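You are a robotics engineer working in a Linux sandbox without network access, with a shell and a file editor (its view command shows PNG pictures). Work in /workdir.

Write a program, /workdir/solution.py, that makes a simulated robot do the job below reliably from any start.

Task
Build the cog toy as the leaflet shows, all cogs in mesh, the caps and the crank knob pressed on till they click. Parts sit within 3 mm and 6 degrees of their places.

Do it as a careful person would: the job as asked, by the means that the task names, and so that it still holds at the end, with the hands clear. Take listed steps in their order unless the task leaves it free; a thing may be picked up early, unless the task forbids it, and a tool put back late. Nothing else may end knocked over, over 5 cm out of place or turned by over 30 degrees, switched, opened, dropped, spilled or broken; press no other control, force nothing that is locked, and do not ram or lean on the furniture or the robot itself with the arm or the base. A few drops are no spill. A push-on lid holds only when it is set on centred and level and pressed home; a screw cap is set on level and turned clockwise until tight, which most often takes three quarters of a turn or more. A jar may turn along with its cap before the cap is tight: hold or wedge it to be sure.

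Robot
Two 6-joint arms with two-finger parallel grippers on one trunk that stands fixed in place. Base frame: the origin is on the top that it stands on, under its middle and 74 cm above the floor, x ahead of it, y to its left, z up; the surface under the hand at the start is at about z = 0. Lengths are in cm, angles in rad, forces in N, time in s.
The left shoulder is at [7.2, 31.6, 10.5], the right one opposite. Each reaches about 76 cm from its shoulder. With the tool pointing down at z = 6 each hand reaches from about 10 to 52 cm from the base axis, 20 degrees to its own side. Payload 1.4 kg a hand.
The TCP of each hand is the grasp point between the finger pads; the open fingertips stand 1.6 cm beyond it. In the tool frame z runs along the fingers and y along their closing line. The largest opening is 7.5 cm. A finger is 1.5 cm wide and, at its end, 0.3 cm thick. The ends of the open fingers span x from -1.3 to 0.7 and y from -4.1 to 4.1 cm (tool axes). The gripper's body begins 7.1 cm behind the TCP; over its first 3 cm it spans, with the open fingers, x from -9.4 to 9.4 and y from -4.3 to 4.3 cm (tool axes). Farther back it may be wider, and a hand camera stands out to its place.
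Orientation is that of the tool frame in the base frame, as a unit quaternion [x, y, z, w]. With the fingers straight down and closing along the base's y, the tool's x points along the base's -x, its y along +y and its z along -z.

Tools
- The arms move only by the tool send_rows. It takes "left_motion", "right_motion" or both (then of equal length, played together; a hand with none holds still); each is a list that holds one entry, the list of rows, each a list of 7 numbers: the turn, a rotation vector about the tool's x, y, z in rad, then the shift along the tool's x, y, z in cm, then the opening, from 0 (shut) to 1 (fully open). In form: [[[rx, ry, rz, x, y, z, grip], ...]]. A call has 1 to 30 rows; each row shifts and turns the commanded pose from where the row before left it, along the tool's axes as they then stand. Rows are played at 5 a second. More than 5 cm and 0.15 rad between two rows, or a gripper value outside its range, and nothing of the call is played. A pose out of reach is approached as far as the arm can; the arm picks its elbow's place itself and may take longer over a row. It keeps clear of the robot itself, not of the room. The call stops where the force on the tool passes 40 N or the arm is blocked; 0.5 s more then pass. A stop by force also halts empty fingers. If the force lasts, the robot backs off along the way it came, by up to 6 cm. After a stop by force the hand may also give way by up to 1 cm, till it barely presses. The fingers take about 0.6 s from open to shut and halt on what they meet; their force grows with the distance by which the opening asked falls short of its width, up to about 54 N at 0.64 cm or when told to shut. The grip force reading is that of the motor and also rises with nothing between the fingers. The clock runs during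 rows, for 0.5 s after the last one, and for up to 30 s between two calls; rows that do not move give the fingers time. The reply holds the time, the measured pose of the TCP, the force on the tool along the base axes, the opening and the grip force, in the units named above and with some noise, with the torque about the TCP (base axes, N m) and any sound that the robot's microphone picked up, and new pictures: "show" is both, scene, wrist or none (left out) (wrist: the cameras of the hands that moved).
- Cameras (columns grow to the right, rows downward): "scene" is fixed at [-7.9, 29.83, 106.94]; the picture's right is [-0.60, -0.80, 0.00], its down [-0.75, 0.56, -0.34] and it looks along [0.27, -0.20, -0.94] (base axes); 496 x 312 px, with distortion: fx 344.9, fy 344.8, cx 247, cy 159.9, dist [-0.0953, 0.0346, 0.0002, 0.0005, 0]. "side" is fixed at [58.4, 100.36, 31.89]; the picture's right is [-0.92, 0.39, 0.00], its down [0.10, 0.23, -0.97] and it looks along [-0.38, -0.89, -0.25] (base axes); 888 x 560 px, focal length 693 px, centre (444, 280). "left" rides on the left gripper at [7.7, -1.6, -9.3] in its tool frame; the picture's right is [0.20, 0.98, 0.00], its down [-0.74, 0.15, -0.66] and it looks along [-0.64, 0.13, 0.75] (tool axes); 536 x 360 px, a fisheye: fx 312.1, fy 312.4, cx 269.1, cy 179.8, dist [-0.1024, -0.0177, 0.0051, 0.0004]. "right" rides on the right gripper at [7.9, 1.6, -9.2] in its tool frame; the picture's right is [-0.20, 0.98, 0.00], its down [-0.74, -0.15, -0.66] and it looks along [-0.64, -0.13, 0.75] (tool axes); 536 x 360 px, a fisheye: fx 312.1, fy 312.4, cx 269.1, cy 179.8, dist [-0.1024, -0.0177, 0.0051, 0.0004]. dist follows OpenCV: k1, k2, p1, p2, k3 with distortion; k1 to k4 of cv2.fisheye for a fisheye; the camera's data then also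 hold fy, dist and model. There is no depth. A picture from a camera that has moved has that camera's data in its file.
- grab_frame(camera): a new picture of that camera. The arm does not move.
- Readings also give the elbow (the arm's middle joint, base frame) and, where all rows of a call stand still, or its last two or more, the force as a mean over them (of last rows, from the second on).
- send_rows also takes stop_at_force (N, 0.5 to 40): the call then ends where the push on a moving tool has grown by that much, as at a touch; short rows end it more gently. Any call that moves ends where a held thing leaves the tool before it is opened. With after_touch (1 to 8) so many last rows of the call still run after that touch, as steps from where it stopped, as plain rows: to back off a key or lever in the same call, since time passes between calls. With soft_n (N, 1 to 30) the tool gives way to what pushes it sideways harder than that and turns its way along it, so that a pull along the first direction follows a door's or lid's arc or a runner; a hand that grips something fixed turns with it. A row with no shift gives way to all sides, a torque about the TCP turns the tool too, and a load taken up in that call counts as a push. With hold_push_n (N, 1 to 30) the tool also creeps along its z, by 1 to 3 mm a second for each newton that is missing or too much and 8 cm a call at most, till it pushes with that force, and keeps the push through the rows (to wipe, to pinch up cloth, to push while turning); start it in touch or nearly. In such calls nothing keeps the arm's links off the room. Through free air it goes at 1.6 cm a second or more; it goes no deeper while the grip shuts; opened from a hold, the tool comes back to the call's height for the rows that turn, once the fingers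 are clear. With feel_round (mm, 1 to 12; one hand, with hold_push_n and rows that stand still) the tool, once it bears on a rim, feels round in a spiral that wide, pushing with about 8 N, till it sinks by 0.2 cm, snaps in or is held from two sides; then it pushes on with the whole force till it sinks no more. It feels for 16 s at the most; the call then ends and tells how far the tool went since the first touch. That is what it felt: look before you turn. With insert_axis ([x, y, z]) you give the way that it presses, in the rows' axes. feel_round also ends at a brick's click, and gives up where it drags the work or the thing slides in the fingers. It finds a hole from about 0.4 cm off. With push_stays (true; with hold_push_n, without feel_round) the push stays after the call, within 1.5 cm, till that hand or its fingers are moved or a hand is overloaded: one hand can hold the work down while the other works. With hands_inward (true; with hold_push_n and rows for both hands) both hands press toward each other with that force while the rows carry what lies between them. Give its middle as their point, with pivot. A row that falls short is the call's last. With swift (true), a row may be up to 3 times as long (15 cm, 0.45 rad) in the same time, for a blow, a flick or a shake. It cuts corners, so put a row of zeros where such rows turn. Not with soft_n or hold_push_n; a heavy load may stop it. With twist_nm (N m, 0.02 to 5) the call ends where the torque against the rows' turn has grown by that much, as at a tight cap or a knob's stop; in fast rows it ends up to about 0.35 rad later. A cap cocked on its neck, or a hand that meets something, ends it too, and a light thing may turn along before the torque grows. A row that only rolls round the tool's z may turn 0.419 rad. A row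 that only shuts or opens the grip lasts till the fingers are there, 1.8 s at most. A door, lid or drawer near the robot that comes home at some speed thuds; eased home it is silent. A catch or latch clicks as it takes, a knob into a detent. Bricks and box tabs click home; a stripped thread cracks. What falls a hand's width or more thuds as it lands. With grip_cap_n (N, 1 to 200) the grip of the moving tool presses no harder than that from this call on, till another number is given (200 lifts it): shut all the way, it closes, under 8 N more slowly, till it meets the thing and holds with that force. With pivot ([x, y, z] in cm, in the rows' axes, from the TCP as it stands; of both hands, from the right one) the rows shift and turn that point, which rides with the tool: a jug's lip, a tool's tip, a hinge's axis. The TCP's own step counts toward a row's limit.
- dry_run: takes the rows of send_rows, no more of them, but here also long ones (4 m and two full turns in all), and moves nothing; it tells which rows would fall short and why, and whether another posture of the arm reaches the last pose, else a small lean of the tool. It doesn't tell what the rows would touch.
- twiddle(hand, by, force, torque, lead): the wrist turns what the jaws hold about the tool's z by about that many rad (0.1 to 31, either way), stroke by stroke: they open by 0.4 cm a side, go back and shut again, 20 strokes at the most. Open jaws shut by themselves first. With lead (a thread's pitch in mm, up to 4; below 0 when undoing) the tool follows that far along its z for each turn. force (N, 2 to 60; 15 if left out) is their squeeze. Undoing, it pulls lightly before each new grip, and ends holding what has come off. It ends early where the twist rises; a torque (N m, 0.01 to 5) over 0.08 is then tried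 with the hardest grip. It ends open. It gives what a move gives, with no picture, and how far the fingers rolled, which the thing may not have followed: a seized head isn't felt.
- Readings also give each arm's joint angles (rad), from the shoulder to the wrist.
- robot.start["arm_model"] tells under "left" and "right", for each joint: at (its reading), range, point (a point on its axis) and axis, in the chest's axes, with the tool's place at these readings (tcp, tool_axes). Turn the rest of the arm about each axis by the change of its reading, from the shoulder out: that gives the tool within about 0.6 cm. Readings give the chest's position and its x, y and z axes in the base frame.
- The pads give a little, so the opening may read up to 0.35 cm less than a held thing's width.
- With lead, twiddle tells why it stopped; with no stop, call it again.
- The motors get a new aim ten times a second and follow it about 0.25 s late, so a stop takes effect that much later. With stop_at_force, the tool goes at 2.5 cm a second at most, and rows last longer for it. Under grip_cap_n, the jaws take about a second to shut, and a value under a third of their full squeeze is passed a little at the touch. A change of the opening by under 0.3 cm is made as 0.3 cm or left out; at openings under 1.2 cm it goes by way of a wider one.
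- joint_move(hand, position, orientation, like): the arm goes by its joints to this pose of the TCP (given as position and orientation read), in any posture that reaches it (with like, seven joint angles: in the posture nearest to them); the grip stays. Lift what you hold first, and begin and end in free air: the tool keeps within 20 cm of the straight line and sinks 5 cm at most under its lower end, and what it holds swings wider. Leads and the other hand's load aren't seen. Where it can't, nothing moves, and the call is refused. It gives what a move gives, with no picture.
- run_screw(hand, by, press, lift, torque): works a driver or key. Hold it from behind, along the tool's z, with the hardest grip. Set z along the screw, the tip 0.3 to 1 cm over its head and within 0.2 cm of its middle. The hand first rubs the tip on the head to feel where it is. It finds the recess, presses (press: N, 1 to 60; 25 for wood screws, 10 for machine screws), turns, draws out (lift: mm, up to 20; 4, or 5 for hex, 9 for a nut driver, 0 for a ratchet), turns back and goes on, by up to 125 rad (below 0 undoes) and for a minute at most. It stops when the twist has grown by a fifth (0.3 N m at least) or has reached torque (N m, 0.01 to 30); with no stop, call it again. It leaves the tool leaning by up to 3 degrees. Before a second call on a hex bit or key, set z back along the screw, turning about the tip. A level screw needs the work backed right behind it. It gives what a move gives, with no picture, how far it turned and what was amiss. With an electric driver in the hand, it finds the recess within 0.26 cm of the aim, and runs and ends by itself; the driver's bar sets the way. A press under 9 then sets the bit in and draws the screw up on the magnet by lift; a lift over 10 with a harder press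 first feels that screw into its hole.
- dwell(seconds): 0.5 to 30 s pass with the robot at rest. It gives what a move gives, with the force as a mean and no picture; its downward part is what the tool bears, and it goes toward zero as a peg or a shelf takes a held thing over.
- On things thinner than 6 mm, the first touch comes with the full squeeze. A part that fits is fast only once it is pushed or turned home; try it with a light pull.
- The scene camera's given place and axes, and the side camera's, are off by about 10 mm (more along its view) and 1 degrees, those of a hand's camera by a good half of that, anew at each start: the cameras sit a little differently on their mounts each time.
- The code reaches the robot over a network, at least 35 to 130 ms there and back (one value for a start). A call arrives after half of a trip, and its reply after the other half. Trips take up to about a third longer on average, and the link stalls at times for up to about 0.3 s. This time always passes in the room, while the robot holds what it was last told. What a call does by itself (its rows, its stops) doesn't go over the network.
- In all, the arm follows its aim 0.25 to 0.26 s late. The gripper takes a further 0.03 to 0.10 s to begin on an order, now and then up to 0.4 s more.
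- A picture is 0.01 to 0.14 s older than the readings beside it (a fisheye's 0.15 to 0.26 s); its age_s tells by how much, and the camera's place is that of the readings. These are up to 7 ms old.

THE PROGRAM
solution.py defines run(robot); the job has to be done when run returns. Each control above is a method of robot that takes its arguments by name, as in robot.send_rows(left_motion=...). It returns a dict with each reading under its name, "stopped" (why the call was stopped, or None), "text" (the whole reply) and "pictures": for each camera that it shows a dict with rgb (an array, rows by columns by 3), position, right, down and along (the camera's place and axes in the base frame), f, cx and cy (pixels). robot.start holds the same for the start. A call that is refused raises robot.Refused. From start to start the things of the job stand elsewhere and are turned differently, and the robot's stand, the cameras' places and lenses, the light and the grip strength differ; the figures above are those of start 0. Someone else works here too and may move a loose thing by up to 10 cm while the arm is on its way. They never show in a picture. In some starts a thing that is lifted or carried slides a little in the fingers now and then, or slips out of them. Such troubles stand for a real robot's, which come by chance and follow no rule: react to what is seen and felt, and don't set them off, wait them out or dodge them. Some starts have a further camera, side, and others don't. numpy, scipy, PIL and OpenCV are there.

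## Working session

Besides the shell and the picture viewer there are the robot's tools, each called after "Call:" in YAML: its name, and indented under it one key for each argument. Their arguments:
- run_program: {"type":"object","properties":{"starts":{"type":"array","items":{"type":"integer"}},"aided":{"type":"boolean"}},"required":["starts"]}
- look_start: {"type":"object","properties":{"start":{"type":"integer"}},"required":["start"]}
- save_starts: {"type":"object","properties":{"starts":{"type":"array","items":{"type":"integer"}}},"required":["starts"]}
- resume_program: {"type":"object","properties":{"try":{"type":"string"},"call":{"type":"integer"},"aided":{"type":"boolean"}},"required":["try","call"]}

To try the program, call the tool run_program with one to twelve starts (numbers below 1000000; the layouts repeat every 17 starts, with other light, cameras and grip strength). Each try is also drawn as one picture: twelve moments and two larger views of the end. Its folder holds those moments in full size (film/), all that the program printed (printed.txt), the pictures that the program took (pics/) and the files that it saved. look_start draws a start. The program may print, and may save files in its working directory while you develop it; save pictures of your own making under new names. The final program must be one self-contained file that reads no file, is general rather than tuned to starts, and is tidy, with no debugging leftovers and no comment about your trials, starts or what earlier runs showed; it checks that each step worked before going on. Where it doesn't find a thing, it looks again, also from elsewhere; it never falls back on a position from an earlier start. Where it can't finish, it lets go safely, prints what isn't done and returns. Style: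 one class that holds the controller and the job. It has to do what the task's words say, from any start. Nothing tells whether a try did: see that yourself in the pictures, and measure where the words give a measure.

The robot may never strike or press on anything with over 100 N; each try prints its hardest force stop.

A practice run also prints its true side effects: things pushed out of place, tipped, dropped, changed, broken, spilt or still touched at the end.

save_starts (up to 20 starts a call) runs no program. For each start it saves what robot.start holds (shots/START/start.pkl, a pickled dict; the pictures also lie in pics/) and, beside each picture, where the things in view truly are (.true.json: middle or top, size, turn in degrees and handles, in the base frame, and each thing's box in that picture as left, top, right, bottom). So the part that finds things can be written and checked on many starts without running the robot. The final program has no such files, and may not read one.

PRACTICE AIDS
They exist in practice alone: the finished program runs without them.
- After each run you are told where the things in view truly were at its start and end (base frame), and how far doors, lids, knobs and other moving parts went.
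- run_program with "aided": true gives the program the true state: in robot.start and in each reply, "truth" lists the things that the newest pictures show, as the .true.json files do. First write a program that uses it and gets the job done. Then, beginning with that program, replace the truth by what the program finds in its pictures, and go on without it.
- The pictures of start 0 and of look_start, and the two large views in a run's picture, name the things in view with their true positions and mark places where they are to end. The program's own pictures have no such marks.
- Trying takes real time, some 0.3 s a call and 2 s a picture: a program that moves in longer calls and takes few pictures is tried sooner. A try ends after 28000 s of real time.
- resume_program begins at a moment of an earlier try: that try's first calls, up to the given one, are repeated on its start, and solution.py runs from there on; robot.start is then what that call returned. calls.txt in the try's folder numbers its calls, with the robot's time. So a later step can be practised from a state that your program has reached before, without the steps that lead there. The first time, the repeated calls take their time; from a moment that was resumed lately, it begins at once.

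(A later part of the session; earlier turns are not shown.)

```bash
cd /workdir; cat src/b_ctrl.py; sed -n 304,334p src/a_base.py; cat src/z_dev.py src/m_stress.py src/m_main.py
```

```text
class CogToy:
    """The controller of both arms and the job. A step that fails raises RuntimeError."""

    def __init__(self, robot):
        self.robot = robot
        self.hands = [self.new_hand(robot.start, name, index)
                      for index, name in enumerate(('left', 'right'))]
        self.stand = np.zeros(6)
        self.errors = np.array([ERROR_MEAN, ERROR_MEAN])
        self.sightings = []
        self.models = {**{kind: model(kind) for kind in KINDS}, 'board': board_model()}
        self.parts = []
        self.last_seen = {}
        self.board = None
        self.leaflet = None
        self.table = None
        self.furniture = self.map_furniture()
        self.reply = None
        self.clicks = 0
        self.take_readings(robot.start)

    # ------------------------------------------------------------ readings and calibration

    @staticmethod
    def new_hand(start, name, index):
        arm, side = start['arm_model'][name], 1 if name == 'right' else -1
        signs = np.array([side, 1, 1, 1, side, side])
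        return Record(name=name, index=index, side=side, signs=signs,
                      foot=np.add(arm['point'][0], start['chest position']) * (1, 1, 0),
                      limits=np.sort((np.array(arm['range'])[JOINTS].T - JOINT_ZERO) * signs, 0),
                      angles=None, play=np.zeros(6), grip=1., chroma=None,
                      mount=None, tips=None, held=None, tried=[])

    def take_readings(self, reply):
        self.reply = reply
        self.clicks += any(sound in str(reply.get('heard')) for sound in ('snap', 'click'))
        for hand in self.hands:
            angles = (np.array(reply[hand.name + '_joint angles'])[JOINTS] - JOINT_ZERO) * hand.signs
            if hand.angles is not None:
                hand.play = (hand.play + (angles - hand.angles) / .003).clip(-1, 1)
            turn = Rotation.from_quat(reply[hand.name + '_orientation']).as_rotvec()
            hand.angles, hand.reading = angles, pose(reply[hand.name + '_position'], turn)
            hand.opening = reply[hand.name + '_opening']
            if hand.held:
                hand.held.pose = self.tool(hand) @ hand.held.in_hand

    def bend(self, index, torques, play):
        """How far the joints truly stand from their readings."""
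        errors = self.errors[index]
        return errors[..., 0, :] + errors[..., 2, :] * torques + errors[..., 3, :] * play

    def true_pose(self, hand, angles, play=0):
        angles = angles + self.bend(hand.index, gravity_torques(angles), play)
        return pose(self.stand[:3], self.stand[3:]) @ forward(hand.foot, angles)

    def tool(self, hand):
        """Where the hand truly is."""
        rest = inv(forward(hand.foot, hand.angles)) @ hand.reading
        return self.true_pose(hand, hand.angles, hand.play) @ rest

    def angles_for(self, hand, tool, play=0, rounds=2):
        """The joint readings at which the hand truly has this pose."""
        true = angles = inverse(hand.foot, inv(pose(self.stand[:3], self.stand[3:])) @ tool)
        for _ in range(rounds):
            angles = true - self.bend(hand.index, gravity_torques(np.nan_to_num(angles)), play)
        return angles

    def camera_of(self, shot, change=np.zeros((3, 6))):
        """Where a hand camera truly was, if need be with stand, joints and mount changed."""
        stand, mount = self.stand + change[0], self.errors[shot.index, 1] + change[2]
        angles = shot.angles + self.bend(shot.index, shot.torques, shot.play) + change[1]
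        return (pose(stand[:3], stand[3:]) @ forward(shot.foot, angles) @ shot.mount
                @ pose(mount[..., :3], mount[..., 3:]))

    def in_hand_pixels(self, hand, points, change=np.zeros(6)):
        mount = self.errors[hand.index, 1] + change
        return project(hand.lens, apply(inv(hand.mount @ pose(mount[:3], mount[3:])), points))

    def note(self, view, found, mark, frame):
        """Keeps a fit, which put a landmark at this pose, for the calibration."""
        covariance = found.covariance + view_noise(view, frame)
        self.sightings.append(Record(
            **vars(view.shot), seen=inv(view.camera) @ frame, offset=found.offset,
            whiten=np.linalg.cholesky(inv(covariance)).T, mark=mark))

    def calibrate(self, rounds, views):
        """Adjusts the arms' errors and the landmarks to all sightings and to the fingertips,
        and then the places of these views."""
        marks = list({id(each.mark): each.mark for each in self.sightings}.values())
        spread = np.r_[STAND_SPREAD, ERROR_SPREAD.ravel(), ERROR_SPREAD.ravel(),
                       np.tile((20, 20, 1), len(marks))]
        for _ in range(rounds):
            normal, gradient = np.diag(spread ** -2.), np.zeros(len(spread))
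            gradient[:54] = np.r_[self.stand, (self.errors - ERROR_MEAN).ravel()] / spread[:54] ** 2
            terms = [self.fingertip_terms(hand) for hand in self.hands if hand.tips is not None]
            for columns, rows, misfit in terms + self.sighting_terms(marks):
                normal[np.ix_(columns, columns)] += rows.T @ rows
                gradient[columns] += rows.T @ misfit
            step = -np.linalg.solve(normal, gradient)
            self.stand = self.stand + step[:6]
            self.errors = self.errors + step[6:54].reshape(2, 4, 6)
            for mark, (x, y, yaw) in zip(marks, step[54:].reshape(-1, 3)):
                mark.pose = moved(mark.pose, np.array([x, y, 0, 0, 0, yaw]))
        for view in views:
            view.camera = self.camera_of(view.shot)

    def fingertip_terms(self, hand):
        tips = finger_corners(FULL_OPENING)[:, 0, 0] + np.outer((1, -1), (0, .06, 0))
        misfit = np.array([(self.in_hand_pixels(hand, tips, change) - hand.tips).ravel() / .7
                           for change in 1e-5 * np.eye(7)[:, 1:]])
        return 12 + 24 * hand.index + np.arange(6), (misfit[1:] - misfit[0]).T / 1e-5, misfit[0]

    def sighting_terms(self, marks):
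        if not self.sightings:
            return []
        each = Record(**{key: np.array([getattr(one, key) for one in self.sightings])
                         for key in vars(self.sightings[0]) if key != 'mark'})
        places = np.array([one.mark.pose for one in self.sightings])
        gaps = np.stack([gap(places, self.camera_of(each, change.reshape(3, 6)) @ each.seen)
                         for change in 1e-5 * np.eye(19)[:, 1:]], -1)
        slopes = each.whiten @ (gaps[..., 1:] - gaps[..., :1]) / 1e-5
        misfit = (each.whiten @ (gaps[..., :1] - each.offset[..., None]))[..., 0]
        joints = slopes[..., 6:12]
        rows = np.concatenate([slopes, joints * each.torques[:, None], joints * each.play[:, None],
                               each.whiten[..., [0, 1, 5]]], -1)
        size = (misfit ** 2).sum(1)
        trust = (1 + size / max(8, 3 * np.median(size))) ** -.5
        first = {id(mark): 54 + 3 * number for number, mark in enumerate(marks)}
        return [(np.r_[:6, 6 + 24 * one.index + np.arange(24), first[id(one.mark)] + np.arange(3)],
                 rows[i] * trust[i], misfit[i] * trust[i]) for i, one in enumerate(self.sightings)]

    # ------------------------------------------------------------ what is in the way

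    def map_furniture(self):
        """A map of the heights of the robot's own stand, of the leaflet and of the wall. What
        lies beyond the table counts as a low step."""
        ground = np.zeros(MAP_SIZE, np.float32)
        if self.table is not None:
            stamp(ground, self.table, .6)
            ground = .6 - ground
        stamp(ground, circle(5.5), 6.8)
        stamp(ground, circle(4.2), 11.5)
        stamp(ground, np.vstack([circle(2.2), circle(2.2) - (18, 0)]), 60)
        for hand in self.hands:
            stamp(ground, circle(3.4) + hand.foot[:2], 14)
            stamp(ground, np.array([(-1, -1), (-1, 1), (1, 1), (1, -1)]) * (3.8, 10.4) + hand.foot[:2], .6)
        if self.leaflet is not None:
            cells = np.dstack(np.indices(MAP_SIZE)[::-1]) * CELL + MAP_CORNER - self.leaflet[:2, 3]
            behind, along = np.moveaxis(cells @ self.leaflet[:2, :2], 2, 0)
            slope = ((behind + .8) / np.tan(LEAFLET.lean)).clip(0, 29)
            ground += np.where(behind > LEAFLET.wall, 80,
                               slope * (np.abs(along) < LEAFLET.width / 2 + 1.5))
        return ground

    def heights(self, without=None):
        """A map of how high all things stand, each a little wider than it is. Of the part that
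        is left out, only a crank pin stays."""
        ground = self.furniture.copy()
        bodies = [(body, part.pose) for part in self.loose_parts() for body in solids(self.models[part.kind])
                  if part is not without or body.at.any()]
        if self.board:
            rim = board_outline() + .3 * np.sign(board_outline())
            stamp(ground, apply(self.board.pose, np.c_[rim, 0 * rim[:, 0]]), BOARD.height)
            bodies += [(body, self.board.pose) for body in self.toy()[1:]]
        for body, frame in bodies:
            stamp(ground, apply(frame, drum(body, .5)), apply(frame, drum(body))[:, 2].max())
        return ground

    def room(self, hand, angles, ground, opening, load=None):
        """The least height to spare under the hand, and under what it carries, at these readings."""
        points = hand_points(opening, hand.side)
        if load:
            spec = KINDS[load.kind]
            rims = np.array([(x * size, y * size, z) for x, y in circle(spec.radius, 12)
                             for size, z in ((1, 0), (1, spec.height), (.6, 0), (.2, 0))])
            points = np.vstack([points, np.c_[apply(load.in_hand, rims), np.zeros(len(rims))]])
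        angles = angles + self.bend(hand.index, gravity_torques(angles), 0)
        stand = pose(self.stand[:3], self.stand[3:])
        frames = [stand @ frame for frame in joint_frames(hand.foot, angles)]
        spots = apply(frames[-1], points[:, :3]) - points[:, 3:] * UP
        spots = np.concatenate([spots, wrist_points(frames)], -2)
        return (spots[..., 2] - height_at(ground, spots)).min(-1)

    @staticmethod
    def leeway(hand, angles):
        """How far the tightest joint is from its limit."""
        return np.nan_to_num(np.minimum(angles - hand.limits[0], hand.limits[1] - angles).min(-1),
                             nan=-1)

    # ------------------------------------------------------------ moving

    @staticmethod
    def rows(hand, readings, still=0):
        """The rows that take a hand through these poses, as its readings would tell them."""
        poses = np.concatenate([hand.reading[None], np.reshape(readings, (-1, 4, 4))])
        steps = gap(inv(poses[:-1]) @ poses[1:], np.eye(4))
        steps = np.vstack([np.roll(steps, 3, 1), np.zeros((still, 6))])
        return [[*map(float, step), float(hand.grip)] for step in steps]

    def reaches(self, hand, path):
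        """Asks the robot whether it would follow these joint angles."""
        rows = self.rows(hand, forward(hand.foot, path[::-(len(path) // 30 + 1)][::-1]))
        reply = self.robot.dry_run(**{hand.name + '_motion': [rows]})
        if 'short' in reply['text']:  #dbg
            self.log('  dry', len(rows), reply['text'])  #dbg
        return f'{hand.name} hand would fall short' not in reply

    def play_rows(self, hand, readings=(), still=0, **options):
        """Takes the hand through these poses, and tells why it stopped short, if it did."""
        rows = self.rows(hand, readings, still)
        batches = np.array_split(np.arange(len(rows)), -(-len(rows) // 30))
        for batch in batches:
            show = options.get('show', 'none') if batch is batches[-1] else 'none'
            self.take_readings(self.robot.send_rows(
                **{hand.name + '_motion': [[rows[i] for i in batch]], **options, 'show': show}))
            self.log_reply(hand)  #dbg
            stopped = self.reply['stopped'] or next((key for key in self.reply if 'reach' in key), None)
            if hand.held and stopped:
                self.take_readings(self.robot.dwell(seconds=.8))
                self.log_reply(hand)  #dbg
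            if hand.held and hand.opening < KINDS[hand.held.kind].width - .9:
                part, hand.held = hand.held, None
                self.forget(part)
                self.set_grip(hand, KINDS[part.kind].width + 1.1)
                raise RuntimeError(f'the {part.kind} slipped out of the fingers')
            if stopped:
                return stopped
        return None

    def joint_path(self, hand, stops):
        """Joint angles from where the hand is through these stops, a row apart."""
        path = [hand.angles]
        for stop in stops:
            poses = forward(hand.foot, np.linspace(path[-1], stop, 9))
            steps = gap(poses[1:], poses[:-1])
            rows = 8 * max(norm(steps[:, :3], axis=1).max() / 4, norm(steps[:, 3:], axis=1).max() / .13)
            path += list(np.linspace(path[-1], stop, int(rows) + 2)[1:])
        return np.array(path[1:])

    def stance(self, hand, bearing, reach=20., height=14., tilt=5., roll=0.):
        """A pose told from the arm's foot; bearing and roll in degrees toward the other arm."""
        return (pose(hand.foot) @ about('z', hand.side * bearing * DEG) @ pose((reach, 0, height))
                @ about('y', -tilt * DEG) @ about('z', hand.side * roll * DEG) @ about('y', np.pi))

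    def overhead(self, hand, angles, height):
        """Joint angles above these, high enough to cross the table."""
        tool = self.true_pose(hand, angles)
        rise = max(0., height - tool[2, 3])
        outward = np.array([np.cos(angles[0]), np.sin(angles[0]), 0])
        steps = np.array([(*(-pull * outward[:2]), rise, *(lean * np.cross(outward, UP)))
                          for pull in (0, 2, -2, 4, -4, 7, -7) for lean in np.arange(0, 41, 5) * DEG])
        options = self.angles_for(hand, moved(tool, steps))
        fine = self.leeway(hand, options) > 3 * DEG
        if not fine.any():
            return angles
        return options[fine][body_room(hand, options[fine], hand.opening).clip(None, 2).argmax()]

    def travel(self, hand, goal, tucked=False, below=0., **options):
        """Goes to a pose by the shortest of a few ways that keeps clear of all things, if the
        hand can then go on so far below it."""
        there, lowest = self.angles_for(hand, raised(goal, np.array([0, -below])))
        if self.leeway(hand, there) < 0:
            raise RuntimeError('a pose is out of reach')
        if not hand.held and abs(hand.grip * FULL_OPENING - hand.opening) > .5:
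            self.play_rows(hand, still=1)
        folded = self.angles_for(hand, self.stance(hand, 0))
        ways = [] if tucked else [[there]]
        for height in (TRANSIT, TRANSIT + 3):
            up, down = (self.overhead(hand, angles, height) for angles in (hand.angles, there))
            tucks = [np.r_[angles[0], folded[1:5], angles[5]] for angles in (up, down)]
            ways += [[up, there], [down, there], [up, down, there],
                     [up, np.r_[down[0], up[1:]], down, there], [up, np.r_[up[0], down[1:]], down, there],
                     [up, tucks[0], there], [up, *tucks, down, there]][5 * tucked:]
        ground, ends = self.heights().clip(2), np.array([hand.angles, there])
        enough = min(1.2, *self.room(hand, ends, ground, hand.opening, hand.held) - .15)
        best = Record(spare=min(enough, 0) - .4, path=None)
        for way in ways:
            path = self.joint_path(hand, way)
            between = np.linspace([hand.angles, *path[:-1]], path, 4)[1:]
            spare = self.room(hand, between, ground, hand.opening, hand.held).min()
            if spare > best.spare + .1 and self.reaches(hand, np.vstack([path, lowest])):
                best = Record(spare=spare, path=path)
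            if best.spare >= enough:
                break
        self.log('travel', hand.name, goal[:3, 3], 'way', len(way), 'rows', best.path is not None and len(best.path), round(best.spare, 2), round(enough, 2))  #dbg
        if best.path is None:
            raise RuntimeError('there is no clear way')
        stopped = self.play_rows(hand, forward(hand.foot, best.path), **options)
        if stopped:
            raise RuntimeError(stopped)

    def glide(self, hand, goal, stride=1., **options):
        """Goes to a pose along a straight line."""
        here = self.tool(hand)
        step = gap(goal, here)
        count = int(max(norm(step[:3]) / stride, norm(step[3:]) / .1)) + 1
        poses = moved(here, np.outer(np.arange(1, count + 1) / count, step))
        angles = self.angles_for(hand, poses, hand.play)
        if self.leeway(hand, angles).min() < -8 * DEG:
            raise RuntimeError('a pose is out of reach')
        angles = angles.clip(hand.limits[0] + .01, hand.limits[1] - .01)
        stopped = self.play_rows(hand, forward(hand.foot, angles), **{'still': 1, **options})
        miss = gap(self.tool(hand), goal)  #dbg
        self.log('  glide', step[:3], 'miss', miss[:3], miss[3:] / DEG, 'F', self.reply[hand.name + '_force'])  #dbg
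        if stopped:
            raise RuntimeError(stopped)

    def close_in(self, hand, goal, heights, within):
        """Comes down to a pose by these heights, working off what friction leaves it aside."""
        for height in heights:
            self.glide(hand, raised(goal, height))
        for _ in range(3):
            miss = gap(self.tool(hand), goal)
            if norm(miss[:2]) < within:
                break
            self.glide(hand, raised(goal, min(miss[2], heights[-1])))

    def sink(self, hand, depth):
        """Lowers the hand gently and tells how far it fell short; then it barely presses."""
        goal = raised(self.tool(hand), -depth)
        self.glide(hand, goal, .3, still=2)
        short = self.tool(hand)[2, 3] - goal[2, 3]
        if short > .55:
            self.glide(hand, raised(self.tool(hand), short - .35))
        return short

    def feel(self, hand):
        """Feels for the hole in a spiral, pushing lightly straight down."""
        down = [float(each) for each in -self.tool(hand)[2, :3]]
        self.play_rows(hand, still=5, hold_push_n=6, feel_round=5, insert_axis=down)

    def press(self, hand):
        """Pushes down ever harder till there is a click, and eases off; tells whether there was."""
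        clicks, wound = self.clicks, 0.
        while self.clicks == clicks and wound < 9 and self.reply[hand.name + '_force'][2] < 28:
            goal = raised(self.tool(hand), -1.2 if wound else -2.2)
            self.glide(hand, goal, .4, still=2)
            wound += max(self.tool(hand)[2, 3] - goal[2, 3], .1)
        self.glide(hand, raised(self.tool(hand), max(wound - .35, 0)))
        return self.clicks > clicks

    def set_grip(self, hand, opening):
        hand.grip = float(np.clip(opening / FULL_OPENING, 0, 1))
        self.play_rows(hand, still=1)

    def park(self, hand):
        """Folds an arm away from the other one, as far as the wall allows."""
        goals = np.array([self.stance(hand, bearing, 17, tilt=10) for bearing in (-45, -20, 5)])
        goal = goals[(self.room(hand, self.angles_for(hand, goals), self.furniture, FULL_OPENING) > 0).argmax()]
        if norm(gap(goal, self.tool(hand))[:3]) > 4:
            self.travel(hand, goal)

    def log(self, *words):  #dbg
        print(self.robot.calls, *words, file=LOG, flush=True)  #dbg

    def log_reply(self, hand):  #dbg
        extra = {k: v for k, v in self.reply.items() if not k.startswith(('left_', 'right_', 'chest', 'right joints', 'left joints', 'stopped in')) and k not in ('text', 'pictures', 'time', 'truth') and v}  #dbg
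        if extra:  #dbg
            self.log('  REPLY', extra, 'opening', hand.opening)  #dbg
    return Record(edges=np.stack([ring, unit(np.cross(ring, UP)), 0 * ring, 0 * ring, UP + 0 * ring], 1),
                  radii=None)


def model(kind):
    """A part's solids, with the origin in the middle of the face that goes down."""
    spec = KINDS[kind]
    chamfer = .11 * ('spacer' in kind)
    mouths = [mouth(BORE, chamfer), mouth(BORE, spec.height - chamfer)]
    if kind == 'cap':
        return [solid(circle(spec.radius), 0, spec.height, rounding=.34), mouths[0]]
    if kind == 'knob':
        return [solid(circle(spec.radius), 0, spec.height, rounding=.3, levels=8),
                mouth(PIN.radius, 0)]
    if not spec.teeth:
        return [solid(circle(spec.radius), 0, spec.height, hole=BORE)] + mouths
    upper = [solid(circle(HUB_RADIUS), DISC, spec.height, levels=2)]
    if kind == 'yellow cog':
        upper = [solid(toothed(PINION.teeth), PINION.foot, spec.height, levels=1)]
    if kind == 'red cog':
        upper += [solid(circle(PIN.radius, 12), DISC, DISC + PIN.height, (PIN.offset, 0), chamfer=.1)]
    return [solid(toothed(spec.teeth), 0, DISC, levels=1)] + upper + mouths


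def board_model():
    return [solid(board_outline(), 0, BOARD.height, levels=1)] + [
        solid(circle(AXLE_RADIUS, 16), BOARD.height, top, (x, y), chamfer=.15, levels=7)
        for x, y, top in AXLES]


def solids(shape):


import pickle as _pickle, time as _time, traceback as _tb
np.set_printoptions(precision=2, suppress=True, linewidth=200)


class Recorder:
    def __init__(self, robot):
        self._robot, self.Refused, self.start = robot, robot.Refused, robot.start
        self._file = open('replies.pkl', 'wb')
        self.calls = 0
        self._dump('start', {}, robot.start)

    def _dump(self, name, args, reply):
        if isinstance(reply, dict):
            reply = dict(reply)
            reply['pictures'] = {k: {**p, 'rgb': cv2.imencode('.png', p['rgb'], [cv2.IMWRITE_PNG_COMPRESSION, 1])[1]}
                                 for k, p in (reply.get('pictures') or {}).items()}
        _pickle.dump((name, args, reply), self._file)
        self._file.flush()

    def checkpoint(self, job):
        with open(f'state_{self.calls}.pkl', 'wb') as f:
            _pickle.dump({k: v for k, v in vars(job).items() if k not in ('robot', 'models', 'furniture', 'reply')}, f)

    def __getattr__(self, name):
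        def call(**args):
            self.calls += 1
            try:
                reply = getattr(self._robot, name)(**args)
            except self.Refused as error:
                self._dump(name, args, str(error))
                raise
            self._dump(name, args, reply)
            return reply
        return call


LOG = open('log.txt', 'w')


def restore(job, path):
    vars(job).update(_pickle.load(open(path, 'rb')))
    job.furniture = job.map_furniture()


class Stress(Recorder):
    job, rate, injected = None, 1., []

    def send_rows(self, **args):
        send = Recorder.__getattr__(self, 'send_rows')
        hand = next((h for h in self.job.hands if h.held and h.name + '_motion' in args), None)
        if hand and 'feel_round' not in args:
            rows = args[hand.name + '_motion'][0]
            length = sum(norm(row[3:6]) for row in rows)
            chance = self.rate * (.16 if length > 8 else .07 if length > 3 else .015)
            if length > .3 and self.rng.random() < chance and len(self.injected) < 6:
                k = self.rng.integers(len(rows)) if length < 8 or self.rng.random() < .5 else max(0, len(rows) - 1 - self.rng.integers(5))
                wide = min(1, (hand.opening + .9) / 7.5)
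                rows = rows[:k] + [row[:6] + [wide] for row in rows[k:k + 2]] + [[0] * 6 + [wide]] * 2 + [[0.] * 7] * 2
                reply = send(**{hand.name + '_motion': [rows[:30]], 'show': 'none'})
                reply['stopped'] = 'injected: the held thing left the tool'
                self.injected.append(f'{self.calls} {hand.held.kind}')
                print(self.calls, 'INJECT', hand.held.kind, reply[hand.name + '_position'], file=LOG, flush=True)
                return reply
        return send(**args)


def run(robot):
    stress = Stress(robot)
    stress.rng = np.random.default_rng(int(robot.start['pictures']['scene']['rgb'].sum()) + 1)
    stress.job = CogToy(stress)
    stress.job.run()
    LOG.flush()
    print('injected', stress.injected)
    print('; '.join(line.strip().replace('TROUBLE ', '')[:50] for line in open('log.txt') if 'TROUBLE' in line and 'slipped' not in line and 'clear way' not in line)[:400])


def run(robot):
    CogToy(Recorder(robot)).run()
    LOG.flush()
    print('; '.join(line.strip().replace('TROUBLE ', '')[:60] for line in open('log.txt') if 'TROUBLE' in line)[:500])
```

```bash
cd /workdir; ls; ls runs 2>/dev/null | tail -30; cat dev/st.py dev/lg.sh dev/t_v.py dev/replay.py dev/ed.py; df -h . | tail -1
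```

```text
dev
pics
runs
shots
solution.py
src
start0
v
014_start13
014_start14
014_start2
014_start5
014_start6
014_start7
014_start8
015_start1
015_start11
015_start13
015_start14
015_start15
015_start16
015_start2
015_start3
015_start4
015_start6
015_start9
016_start11
017_start11
018_start11
018_start14
018_start2
018_start6
019_start0
019_start11
019_start13
019_start15
019_start3
019_start8
from replay import *
from show import *
import itertools,time
load(globals())
def state(run,call):
    job=CogToy(Record(start=decode(next(entries(run))[2]),calls=call,Refused=Refused))
    vars(job).update(pickle.load(open(f'{folder(run)}/state_{call}.pkl','rb')));job.furniture=job.map_furniture();return job
def view_at(job,run,call,last={}):
    for i,(n,a,r) in enumerate(itertools.islice(entries(run),call+1)):
        if isinstance(r,dict) and 'left_position' in r and i>job.robot.calls:
            job.take_readings(decode(r) if i==call else r)
    job.robot.calls=call
    hand=[h for h in job.hands if h.name in job.reply['pictures']][0];return job.look(hand)
#!/bin/bash
# lg.sh run from to [exclude]
awk -v a=$2 -v b=$3 '$1>=a && $1<=b' /workdir/runs/$1/log.txt | grep -v "${4:-turned}" | sed 's/np.float..//g; s/array//g; s/the commanded pose is now the measured one//; s/  */ /g; s/((/(/g' | cut -c1-${5:-200}
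from replay import *
from show import *
import itertools
run=sys.argv[1];args=sys.argv[2:];crop=None
if args[0]=='crop': crop=True;args=args[1:]
want=[int(c) for c in args];ims={}
for i,(n,a,r) in enumerate(itertools.islice(entries(run),max(want)+1)):
    if i in want and isinstance(r,dict) and r['pictures']:
        r=decode(r);im=list(r['pictures'].values())[0]['rgb'].copy()
        if crop: im=cv2.resize(im[80:220,190:350],None,fx=2.5,fy=2.5,interpolation=cv2.INTER_CUBIC)
        ims[i]=im;cv2.putText(im,str(i),(5,15),0,.5,(255,255,0))
want=[w for w in want if w in ims]
mont([ims[i] for i in want],3 if len(want)>4 or crop else 2,sc=1 if len(want)>4 or crop else 1.2)
import pickle,cv2,glob,sys,json
import numpy as np
np.set_printoptions(precision=2,suppress=True,linewidth=200)
class End(BaseException):pass
class Refused(Exception):pass
def folder(run): return glob.glob(f'/workdir/runs/*{run}')[-1]
def entries(run):
    f=open(folder(run)+'/replies.pkl','rb')
    while True:
        try: name,args,r=pickle.load(f)
        except EOFError: return
        yield name,args,r
def decode(r):
    if isinstance(r,dict):
        for p in r['pictures'].values(): p['rgb']=cv2.imdecode(p['rgb'],1)
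    return r
class Replay:
    Refused=Refused
    def __init__(s,run,stop=10**9):
        s.it=entries(run);s.start=decode(next(s.it)[2]);s.calls=0;s.stop=stop
    def __getattr__(s,name):
        def call(**a):
            if s.calls>=s.stop: raise End
            try:n,args,r=next(s.it)
            except StopIteration: raise End
            s.calls+=1
            if n!=name: print('DIVERGED at',s.calls,n,name);raise End
            if isinstance(r,str): raise Refused(r)
            return decode(r)
        return call
def source(): return ''.join(open(f).read() for f in ['/workdir/src/a_base.py','/workdir/src/b_ctrl.py']+sorted(glob.glob('/workdir/src/c_*.py')))
def load(g):
    g['LOG']=open('/tmp/log.txt','w')
    open('/tmp/joined.py','w').write(source());exec(compile(source(),'/tmp/joined.py','exec'),g)
def truth(start):
    T={}
    for f in glob.glob(f'/workdir/shots/{start%17}/pics/*.true.json'):
        for t in json.load(open(f))['things']: T[t['name'],tuple(t['centre'])]=t
    return list(T.values())
import re,os
os.chdir('/workdir/src')
A,B,L,J='a_base.py','b_ctrl.py','c_1look.py','c_2job.py'
def sub(f,a,b,n=1):
    s=open(f).read();assert s.count(a)>=1,(f,a);assert n==0 or s.count(a)==n,(f,a,s.count(a));open(f,'w').write(s.replace(a,b))
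def method(f,name,new):
    "replaces a def (with its decorator) by new text"
    s=open(f).read()
    m=re.search(r'^( *)(@staticmethod\n *)?def '+name+r'\(',s,re.M);assert m,name
    ind=len(m.group(1));rest=s[m.end():]
    e=re.search(r'\n\n+(?= {0,%d}\S)'%ind,rest)
    end=m.end()+e.start()+1 if e else len(s)
    open(f,'w').write(s[:m.start()]+new.lstrip('\n')+s[end:] if new.strip() else s[:m.start()]+s[end:].lstrip('\n'))
/dev/vda        252G  4.3G   77G   6% /
```

```bash
cd /workdir; for r in 019_start0 019_start3 019_start8 019_start11 019_start13 019_start15; do echo "#### $r"; grep -E "INJECT|TROUBLE|  new|== search|gone" runs/$r/log.txt | awk '$1>60' | sed 's/np.float..//g; s/array//g; s/  */ /g' | cut -c1-90 | tr '\n' '|' | cut -c1-2600; echo; done
```

```text
#### 019_start0
89 INJECT short spacer [38.21, 23.23, 7.84]|91 TROUBLE the short spacer slipped out of the fingers|91 == search short spacer|94 new short spacer [43.87 24.14 1.01] lying 0.79 False|106 INJECT short spacer [11.59, -1.63, 2.56]|107 TROUBLE injected: the held thing left the tool|249 INJECT blue cog [28.69, 45.1, 5.82]|251 TROUBLE the blue cog slipped out of the fingers|251 == search blue cog|254 new blue cog [29.65 45.32 1.1 ] upright 0.95 False|288 INJECT purple cog [35.08, 11.43, 6.08]|289 TROUBLE injected: the held thing left the tool|309 INJECT purple cog [21.86, 1.27, 7.74]|311 TROUBLE the purple cog slipped out of the fingers|311 == search purple cog|316 new purple cog [15.26 -2.57 1.08] upright 0.92 False|346 INJECT red cog [30.61, 30.02, 11.75]|348 TROUBLE the red cog slipped out of the fingers|348 == search red cog|353 new red cog [34.23 27.85 5.87] upright 0.85 True|

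#### 019_start3
87 INJECT short spacer [41.15, 44.14, 6.68]|89 TROUBLE the short spacer slipped out of the fingers|98 INJECT short spacer [37.59, 1.56, 11.91]|100 TROUBLE the short spacer slipped out of the fingers|100 == search short spacer|104 new short spacer [41.21 47.15 0.86] lying 0.75 False|104 new short spacer [40.01 -1.26 0.51] upright 0.85 False|125 new short spacer [41.88 48.95 0.52] upright 0.78 False|183 INJECT yellow cog [27.02, 23.26, 11.58]|185 TROUBLE the yellow cog slipped out of the fingers|185 == search yellow cog|190 new yellow cog [33.94 24.65 3.34] upright 0.93 True|213 INJECT yellow cog [27.03, 23.17, 10.52]|215 TROUBLE the yellow cog slipped out of the fingers|215 == search yellow cog|218 new yellow cog [27.72 22.57 5.2 ] upright 0.69 True|303 INJECT cap [29.39, 44.73, 7.22]|305 TROUBLE the cap slipped out of the fingers|305 == search cap|308 new cap [26.42 50.99 0.73] upright 1.0 False|317 INJECT cap [29.44, 30.65, 10.61]|319 TROUBLE the cap slipped out of the fingers|319 == search cap|322 new cap [29.9 36.4 0.74] upright 0.95 False|

#### 019_start8
170 INJECT green cog [38.42, -17.09, 9.13]|172 TROUBLE the green cog slipped out of the fingers|172 == search green cog|175 new green cog [ 41.22 -23.91 1.09] upright 0.94 False|206 INJECT yellow cog [27.44, -5.72, 11.72]|208 TROUBLE the yellow cog slipped out of the fingers|208 == search yellow cog|213 new yellow cog [24.13 -1.43 3.33] upright 0.75 False|241 INJECT blue cog [35.92, 2.27, 13.73]|243 TROUBLE the blue cog slipped out of the fingers|243 == search blue cog|248 new blue cog [36.53 9.64 1.85] upright 0.87 True|337 INJECT cap [42.77, -18.82, 4.45]|339 TROUBLE the cap slipped out of the fingers|339 == search cap|342 new cap [ 42.84 -19.1 0.74] upright 1.0 False|392 INJECT cap [28.23, -14.65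, 10.99]|394 TROUBLE the cap slipped out of the fingers|394 == search cap|423 == search cap|447 new cap [ 30.92 -11.44 5.09] lying 0.95 False|447 new cap [ 30.29 -12.85 6.82] upright 0.73 False|481 new cap [ 21.12 -32.94 0.78] upright 0.97 False|490 INJECT cap [28.2, -33.94, 10.05]|492 TROUBLE the cap slipped out of the fingers|492 == search cap|495 new cap [ 44.6 -103.73 0.54] upright 0.69 False|495 new cap [ 35.78 -38.76 1.03] lying 1.0 False|

#### 019_start11
80 INJECT short spacer [30.14, -11.95, 9.18]|82 TROUBLE the short spacer slipped out of the fingers|82 == search short spacer|85 gone red cog [ 36.92 -36.8 1.1 ]|85 new short spacer [ 30.37 -14.01 2.48] upright 0.85 False|85 new red cog [ 29.84 -36.78 1.09] upright 0.92 False|112 TROUBLE the short spacer does not sit at its place|112 == search short spacer|126 TROUBLE the fingers missed the short spacer|129 == search short spacer|132 new short spacer [ 31.37 -13.89 2.98] lying 0.77 False|153 == search short spacer|161 new short spacer [ 31.41 -13.98 2.96] lying 0.87 False|171 INJECT short spacer [12.41, 6.84, 5.61]|173 TROUBLE the short spacer slipped out of the fingers|173 == search short spacer|176 new short spacer [12.74 6.93 0.51] upright 0.8 False|189 INJECT short spacer [26.27, -10.36, 10.57]|191 TROUBLE the short spacer slipped out of the fingers|191 == search short spacer|196 new short spacer [24.07 -5.81 2.41] upright 0.9 False|212 INJECT short spacer [26.28, -16.1, 5.39]|216 == search short spacer|245 new short spacer [ -9.17 -50.3 1.42] upright 0.88 True|245 new short spacer [-0.46 6.6 1.03] lying 0.72 False|249 TROUBLE no hand can take the short spacer|249 == search short spacer|286 new short spacer [-34.72 1.86 1.2 ] lying 1.0 False|298 TROUBLE there is no clear way|301 == search short spacer|335 new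 short spacer [-0.02 6.34 1.04] lying 0.73 False|335 TROUBLE no hand can take the short spacer|335 == search short spacer|377 TROUBLE no short spacer is in sight|377 == search short spacer|399 new short spacer [ -9.46 -50.5 1.21] inverted 0.94 True|403 == search short spacer|434 new short spacer [32.56 90.62 1.05] lying 0.95 False|434 new short spacer [ 52.45 -37.9 1.71] lying 0.71 False|437 TROUBLE no hand can take the short spacer|437 == search short spacer|470 new short spacer [ -9.45 -50.13 1.21] inverted 0.92 True|470 new short spacer [-30.8 0.1 1.13] lying 0.98 False|

#### 019_start13
85 == search short spacer|88 new short spacer [ 37.37 -26.53 0.5 ] upright 0.74 False|113 INJECT short spacer [40.7, -2.54, 9.46]|115 TROUBLE the short spacer slipped out of the fingers|115 == search short spacer|127 new short spacer [42.57 -9.32 0.64] upright 0.91 False|138 TROUBLE the short spacer slipped out of the fingers|138 == search short spacer|142 new short spacer [39.17 0.04 2.45] upright 0.92 False|173 TROUBLE the tall spacer slipped out of the fingers|173 == search tall spacer|176 new tall spacer [38.96 13.97 1. ] lying 0.93 False|199 INJECT tall spacer [42.96, 16.8, 7.43]|201 TROUBLE the tall spacer slipped out of the fingers|201 == search tall spacer|204 new tall spacer [38.2 20.43 1.25] upright 0.86 False|213 INJECT tall spacer [36.84, 12.51, 7.47]|215 TROUBLE the tall spacer slipped out of the fingers|215 == search tall spacer|218 new tall spacer [37.82 19.25 1.24] upright 0.85 False|227 INJECT tall spacer [30.89, 6.26, 8.92]|229 TROUBLE the tall spacer slipped out of the fingers|229 == search tall spacer|232 new tall spacer [32.26 14.11 1.01] lying 0.86 False|256 INJECT tall spacer [20.51, 1.18, 11.27]|258 TROUBLE the tall spacer slipped out of the fingers|258 == search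 tall spacer|263 new tall spacer [23.47 0.49 0.95] lying 0.94 False|263 TROUBLE no hand can take the tall spacer|263 == search tall spacer|265 new tall spacer [ 67.97 -23.94 1.11] lying 0.8 False|265 new tall spacer [22.14 -0.02 0.97] lying 1.0 False|265 TROUBLE no hand can take the tall spacer|265 TROUBLE no hand can take the tall spacer|265 == search tall spacer|267 new tall spacer [ 67.83 -23.45 0.95] lying 0.77 False|267 new tall spacer [22.04 1.61 3.23] upright 0.88 False|277 INJECT tall spacer [23.02, 0.66, 6.73]|279 TROUBLE the tall spacer slipped out of the fingers|279 TROUBLE no hand can take the tall spacer|279 == search tall spacer|309 new tall spacer [22.16 4.17 1.27] upright 0.85 False|309 new tall spacer [21.94 1.65 3.12] upright 0.9 False|412 new red cog [ 20.77 -32.57 1.14] upright 0.69 False|545 new knob [32.3 26.28 1.93] upright 0.91 False|

#### 019_start15
72 INJECT short spacer [33.07, -14.32, 9.5]|74 TROUBLE the short spacer slipped out of the fingers|74 == search short spacer|77 new short spacer [ 32.37 -16.81 2.49] upright 0.83 False|105 INJECT short spacer [29.74, -18.47, 9.44]|107 TROUBLE the short spacer slipped out of the fingers|107 == search short spacer|114 new short spacer [ 32.52 -16.77 2.5 ] upright 0.89 False|117 == search short spacer|131 TROUBLE the fingers missed the short spacer|133 == search short spacer|136 new short spacer [ 32.42 -16.79 2.48] upright 0.85 False|145 INJECT short spacer [20.79, 1.48, 7.19]|147 TROUBLE the short spacer slipped out of the fingers|147 == search short spacer|152 new short spacer [ 29.6 -17.59 2.43] upright 0.92 False|152 new short spacer [25.08 -1.77 2.48] upright 0.95 False|184 INJECT short spacer [29.6, -18.52, 8.15]|186 TROUBLE the short spacer slipped out of the fingers|186 == search short spacer|246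 new short spacer [ 39.61 -42.53 0.37] upright 0.7 True|248 == search short spacer|276 new short spacer [ 42.49 -70.59 0.29] upright 0.75 False|276 new short spacer [ 39.14 -38.98 0.93] lying 0.71 False|279 TROUBLE no hand can take the short spacer|279 == search short spacer|284 new knob [18.74 22.39 1.13] lying 0.85 False|338 TROUBLE no short spacer is in sight|338 == search short spacer|382 new short spacer [37.46 48.91 1.23] lying 0.9 True|382 new short spacer [33.33 49.44 0.52] upright 0.71 True|387 new short spacer [30.1 48.19 0.76] lying 0.9 True|389 == search short spacer|392 new short spacer [15.28 91.38 1.01] lying 0.91 False|392 TROUBLE no hand can take the short spacer|392 == search short spacer|422 new short spacer [ 38.35 -39.41 1.55] lying 0.71 True|422 TROUBLE no hand can take the short spacer|422 == search short spacer|450 new short spacer [ 39.06 -89.24 0.72] lying 0.78 False|450 new short spacer [ 39.9 -70.68 0.2 ] upright 0.79 False|
```

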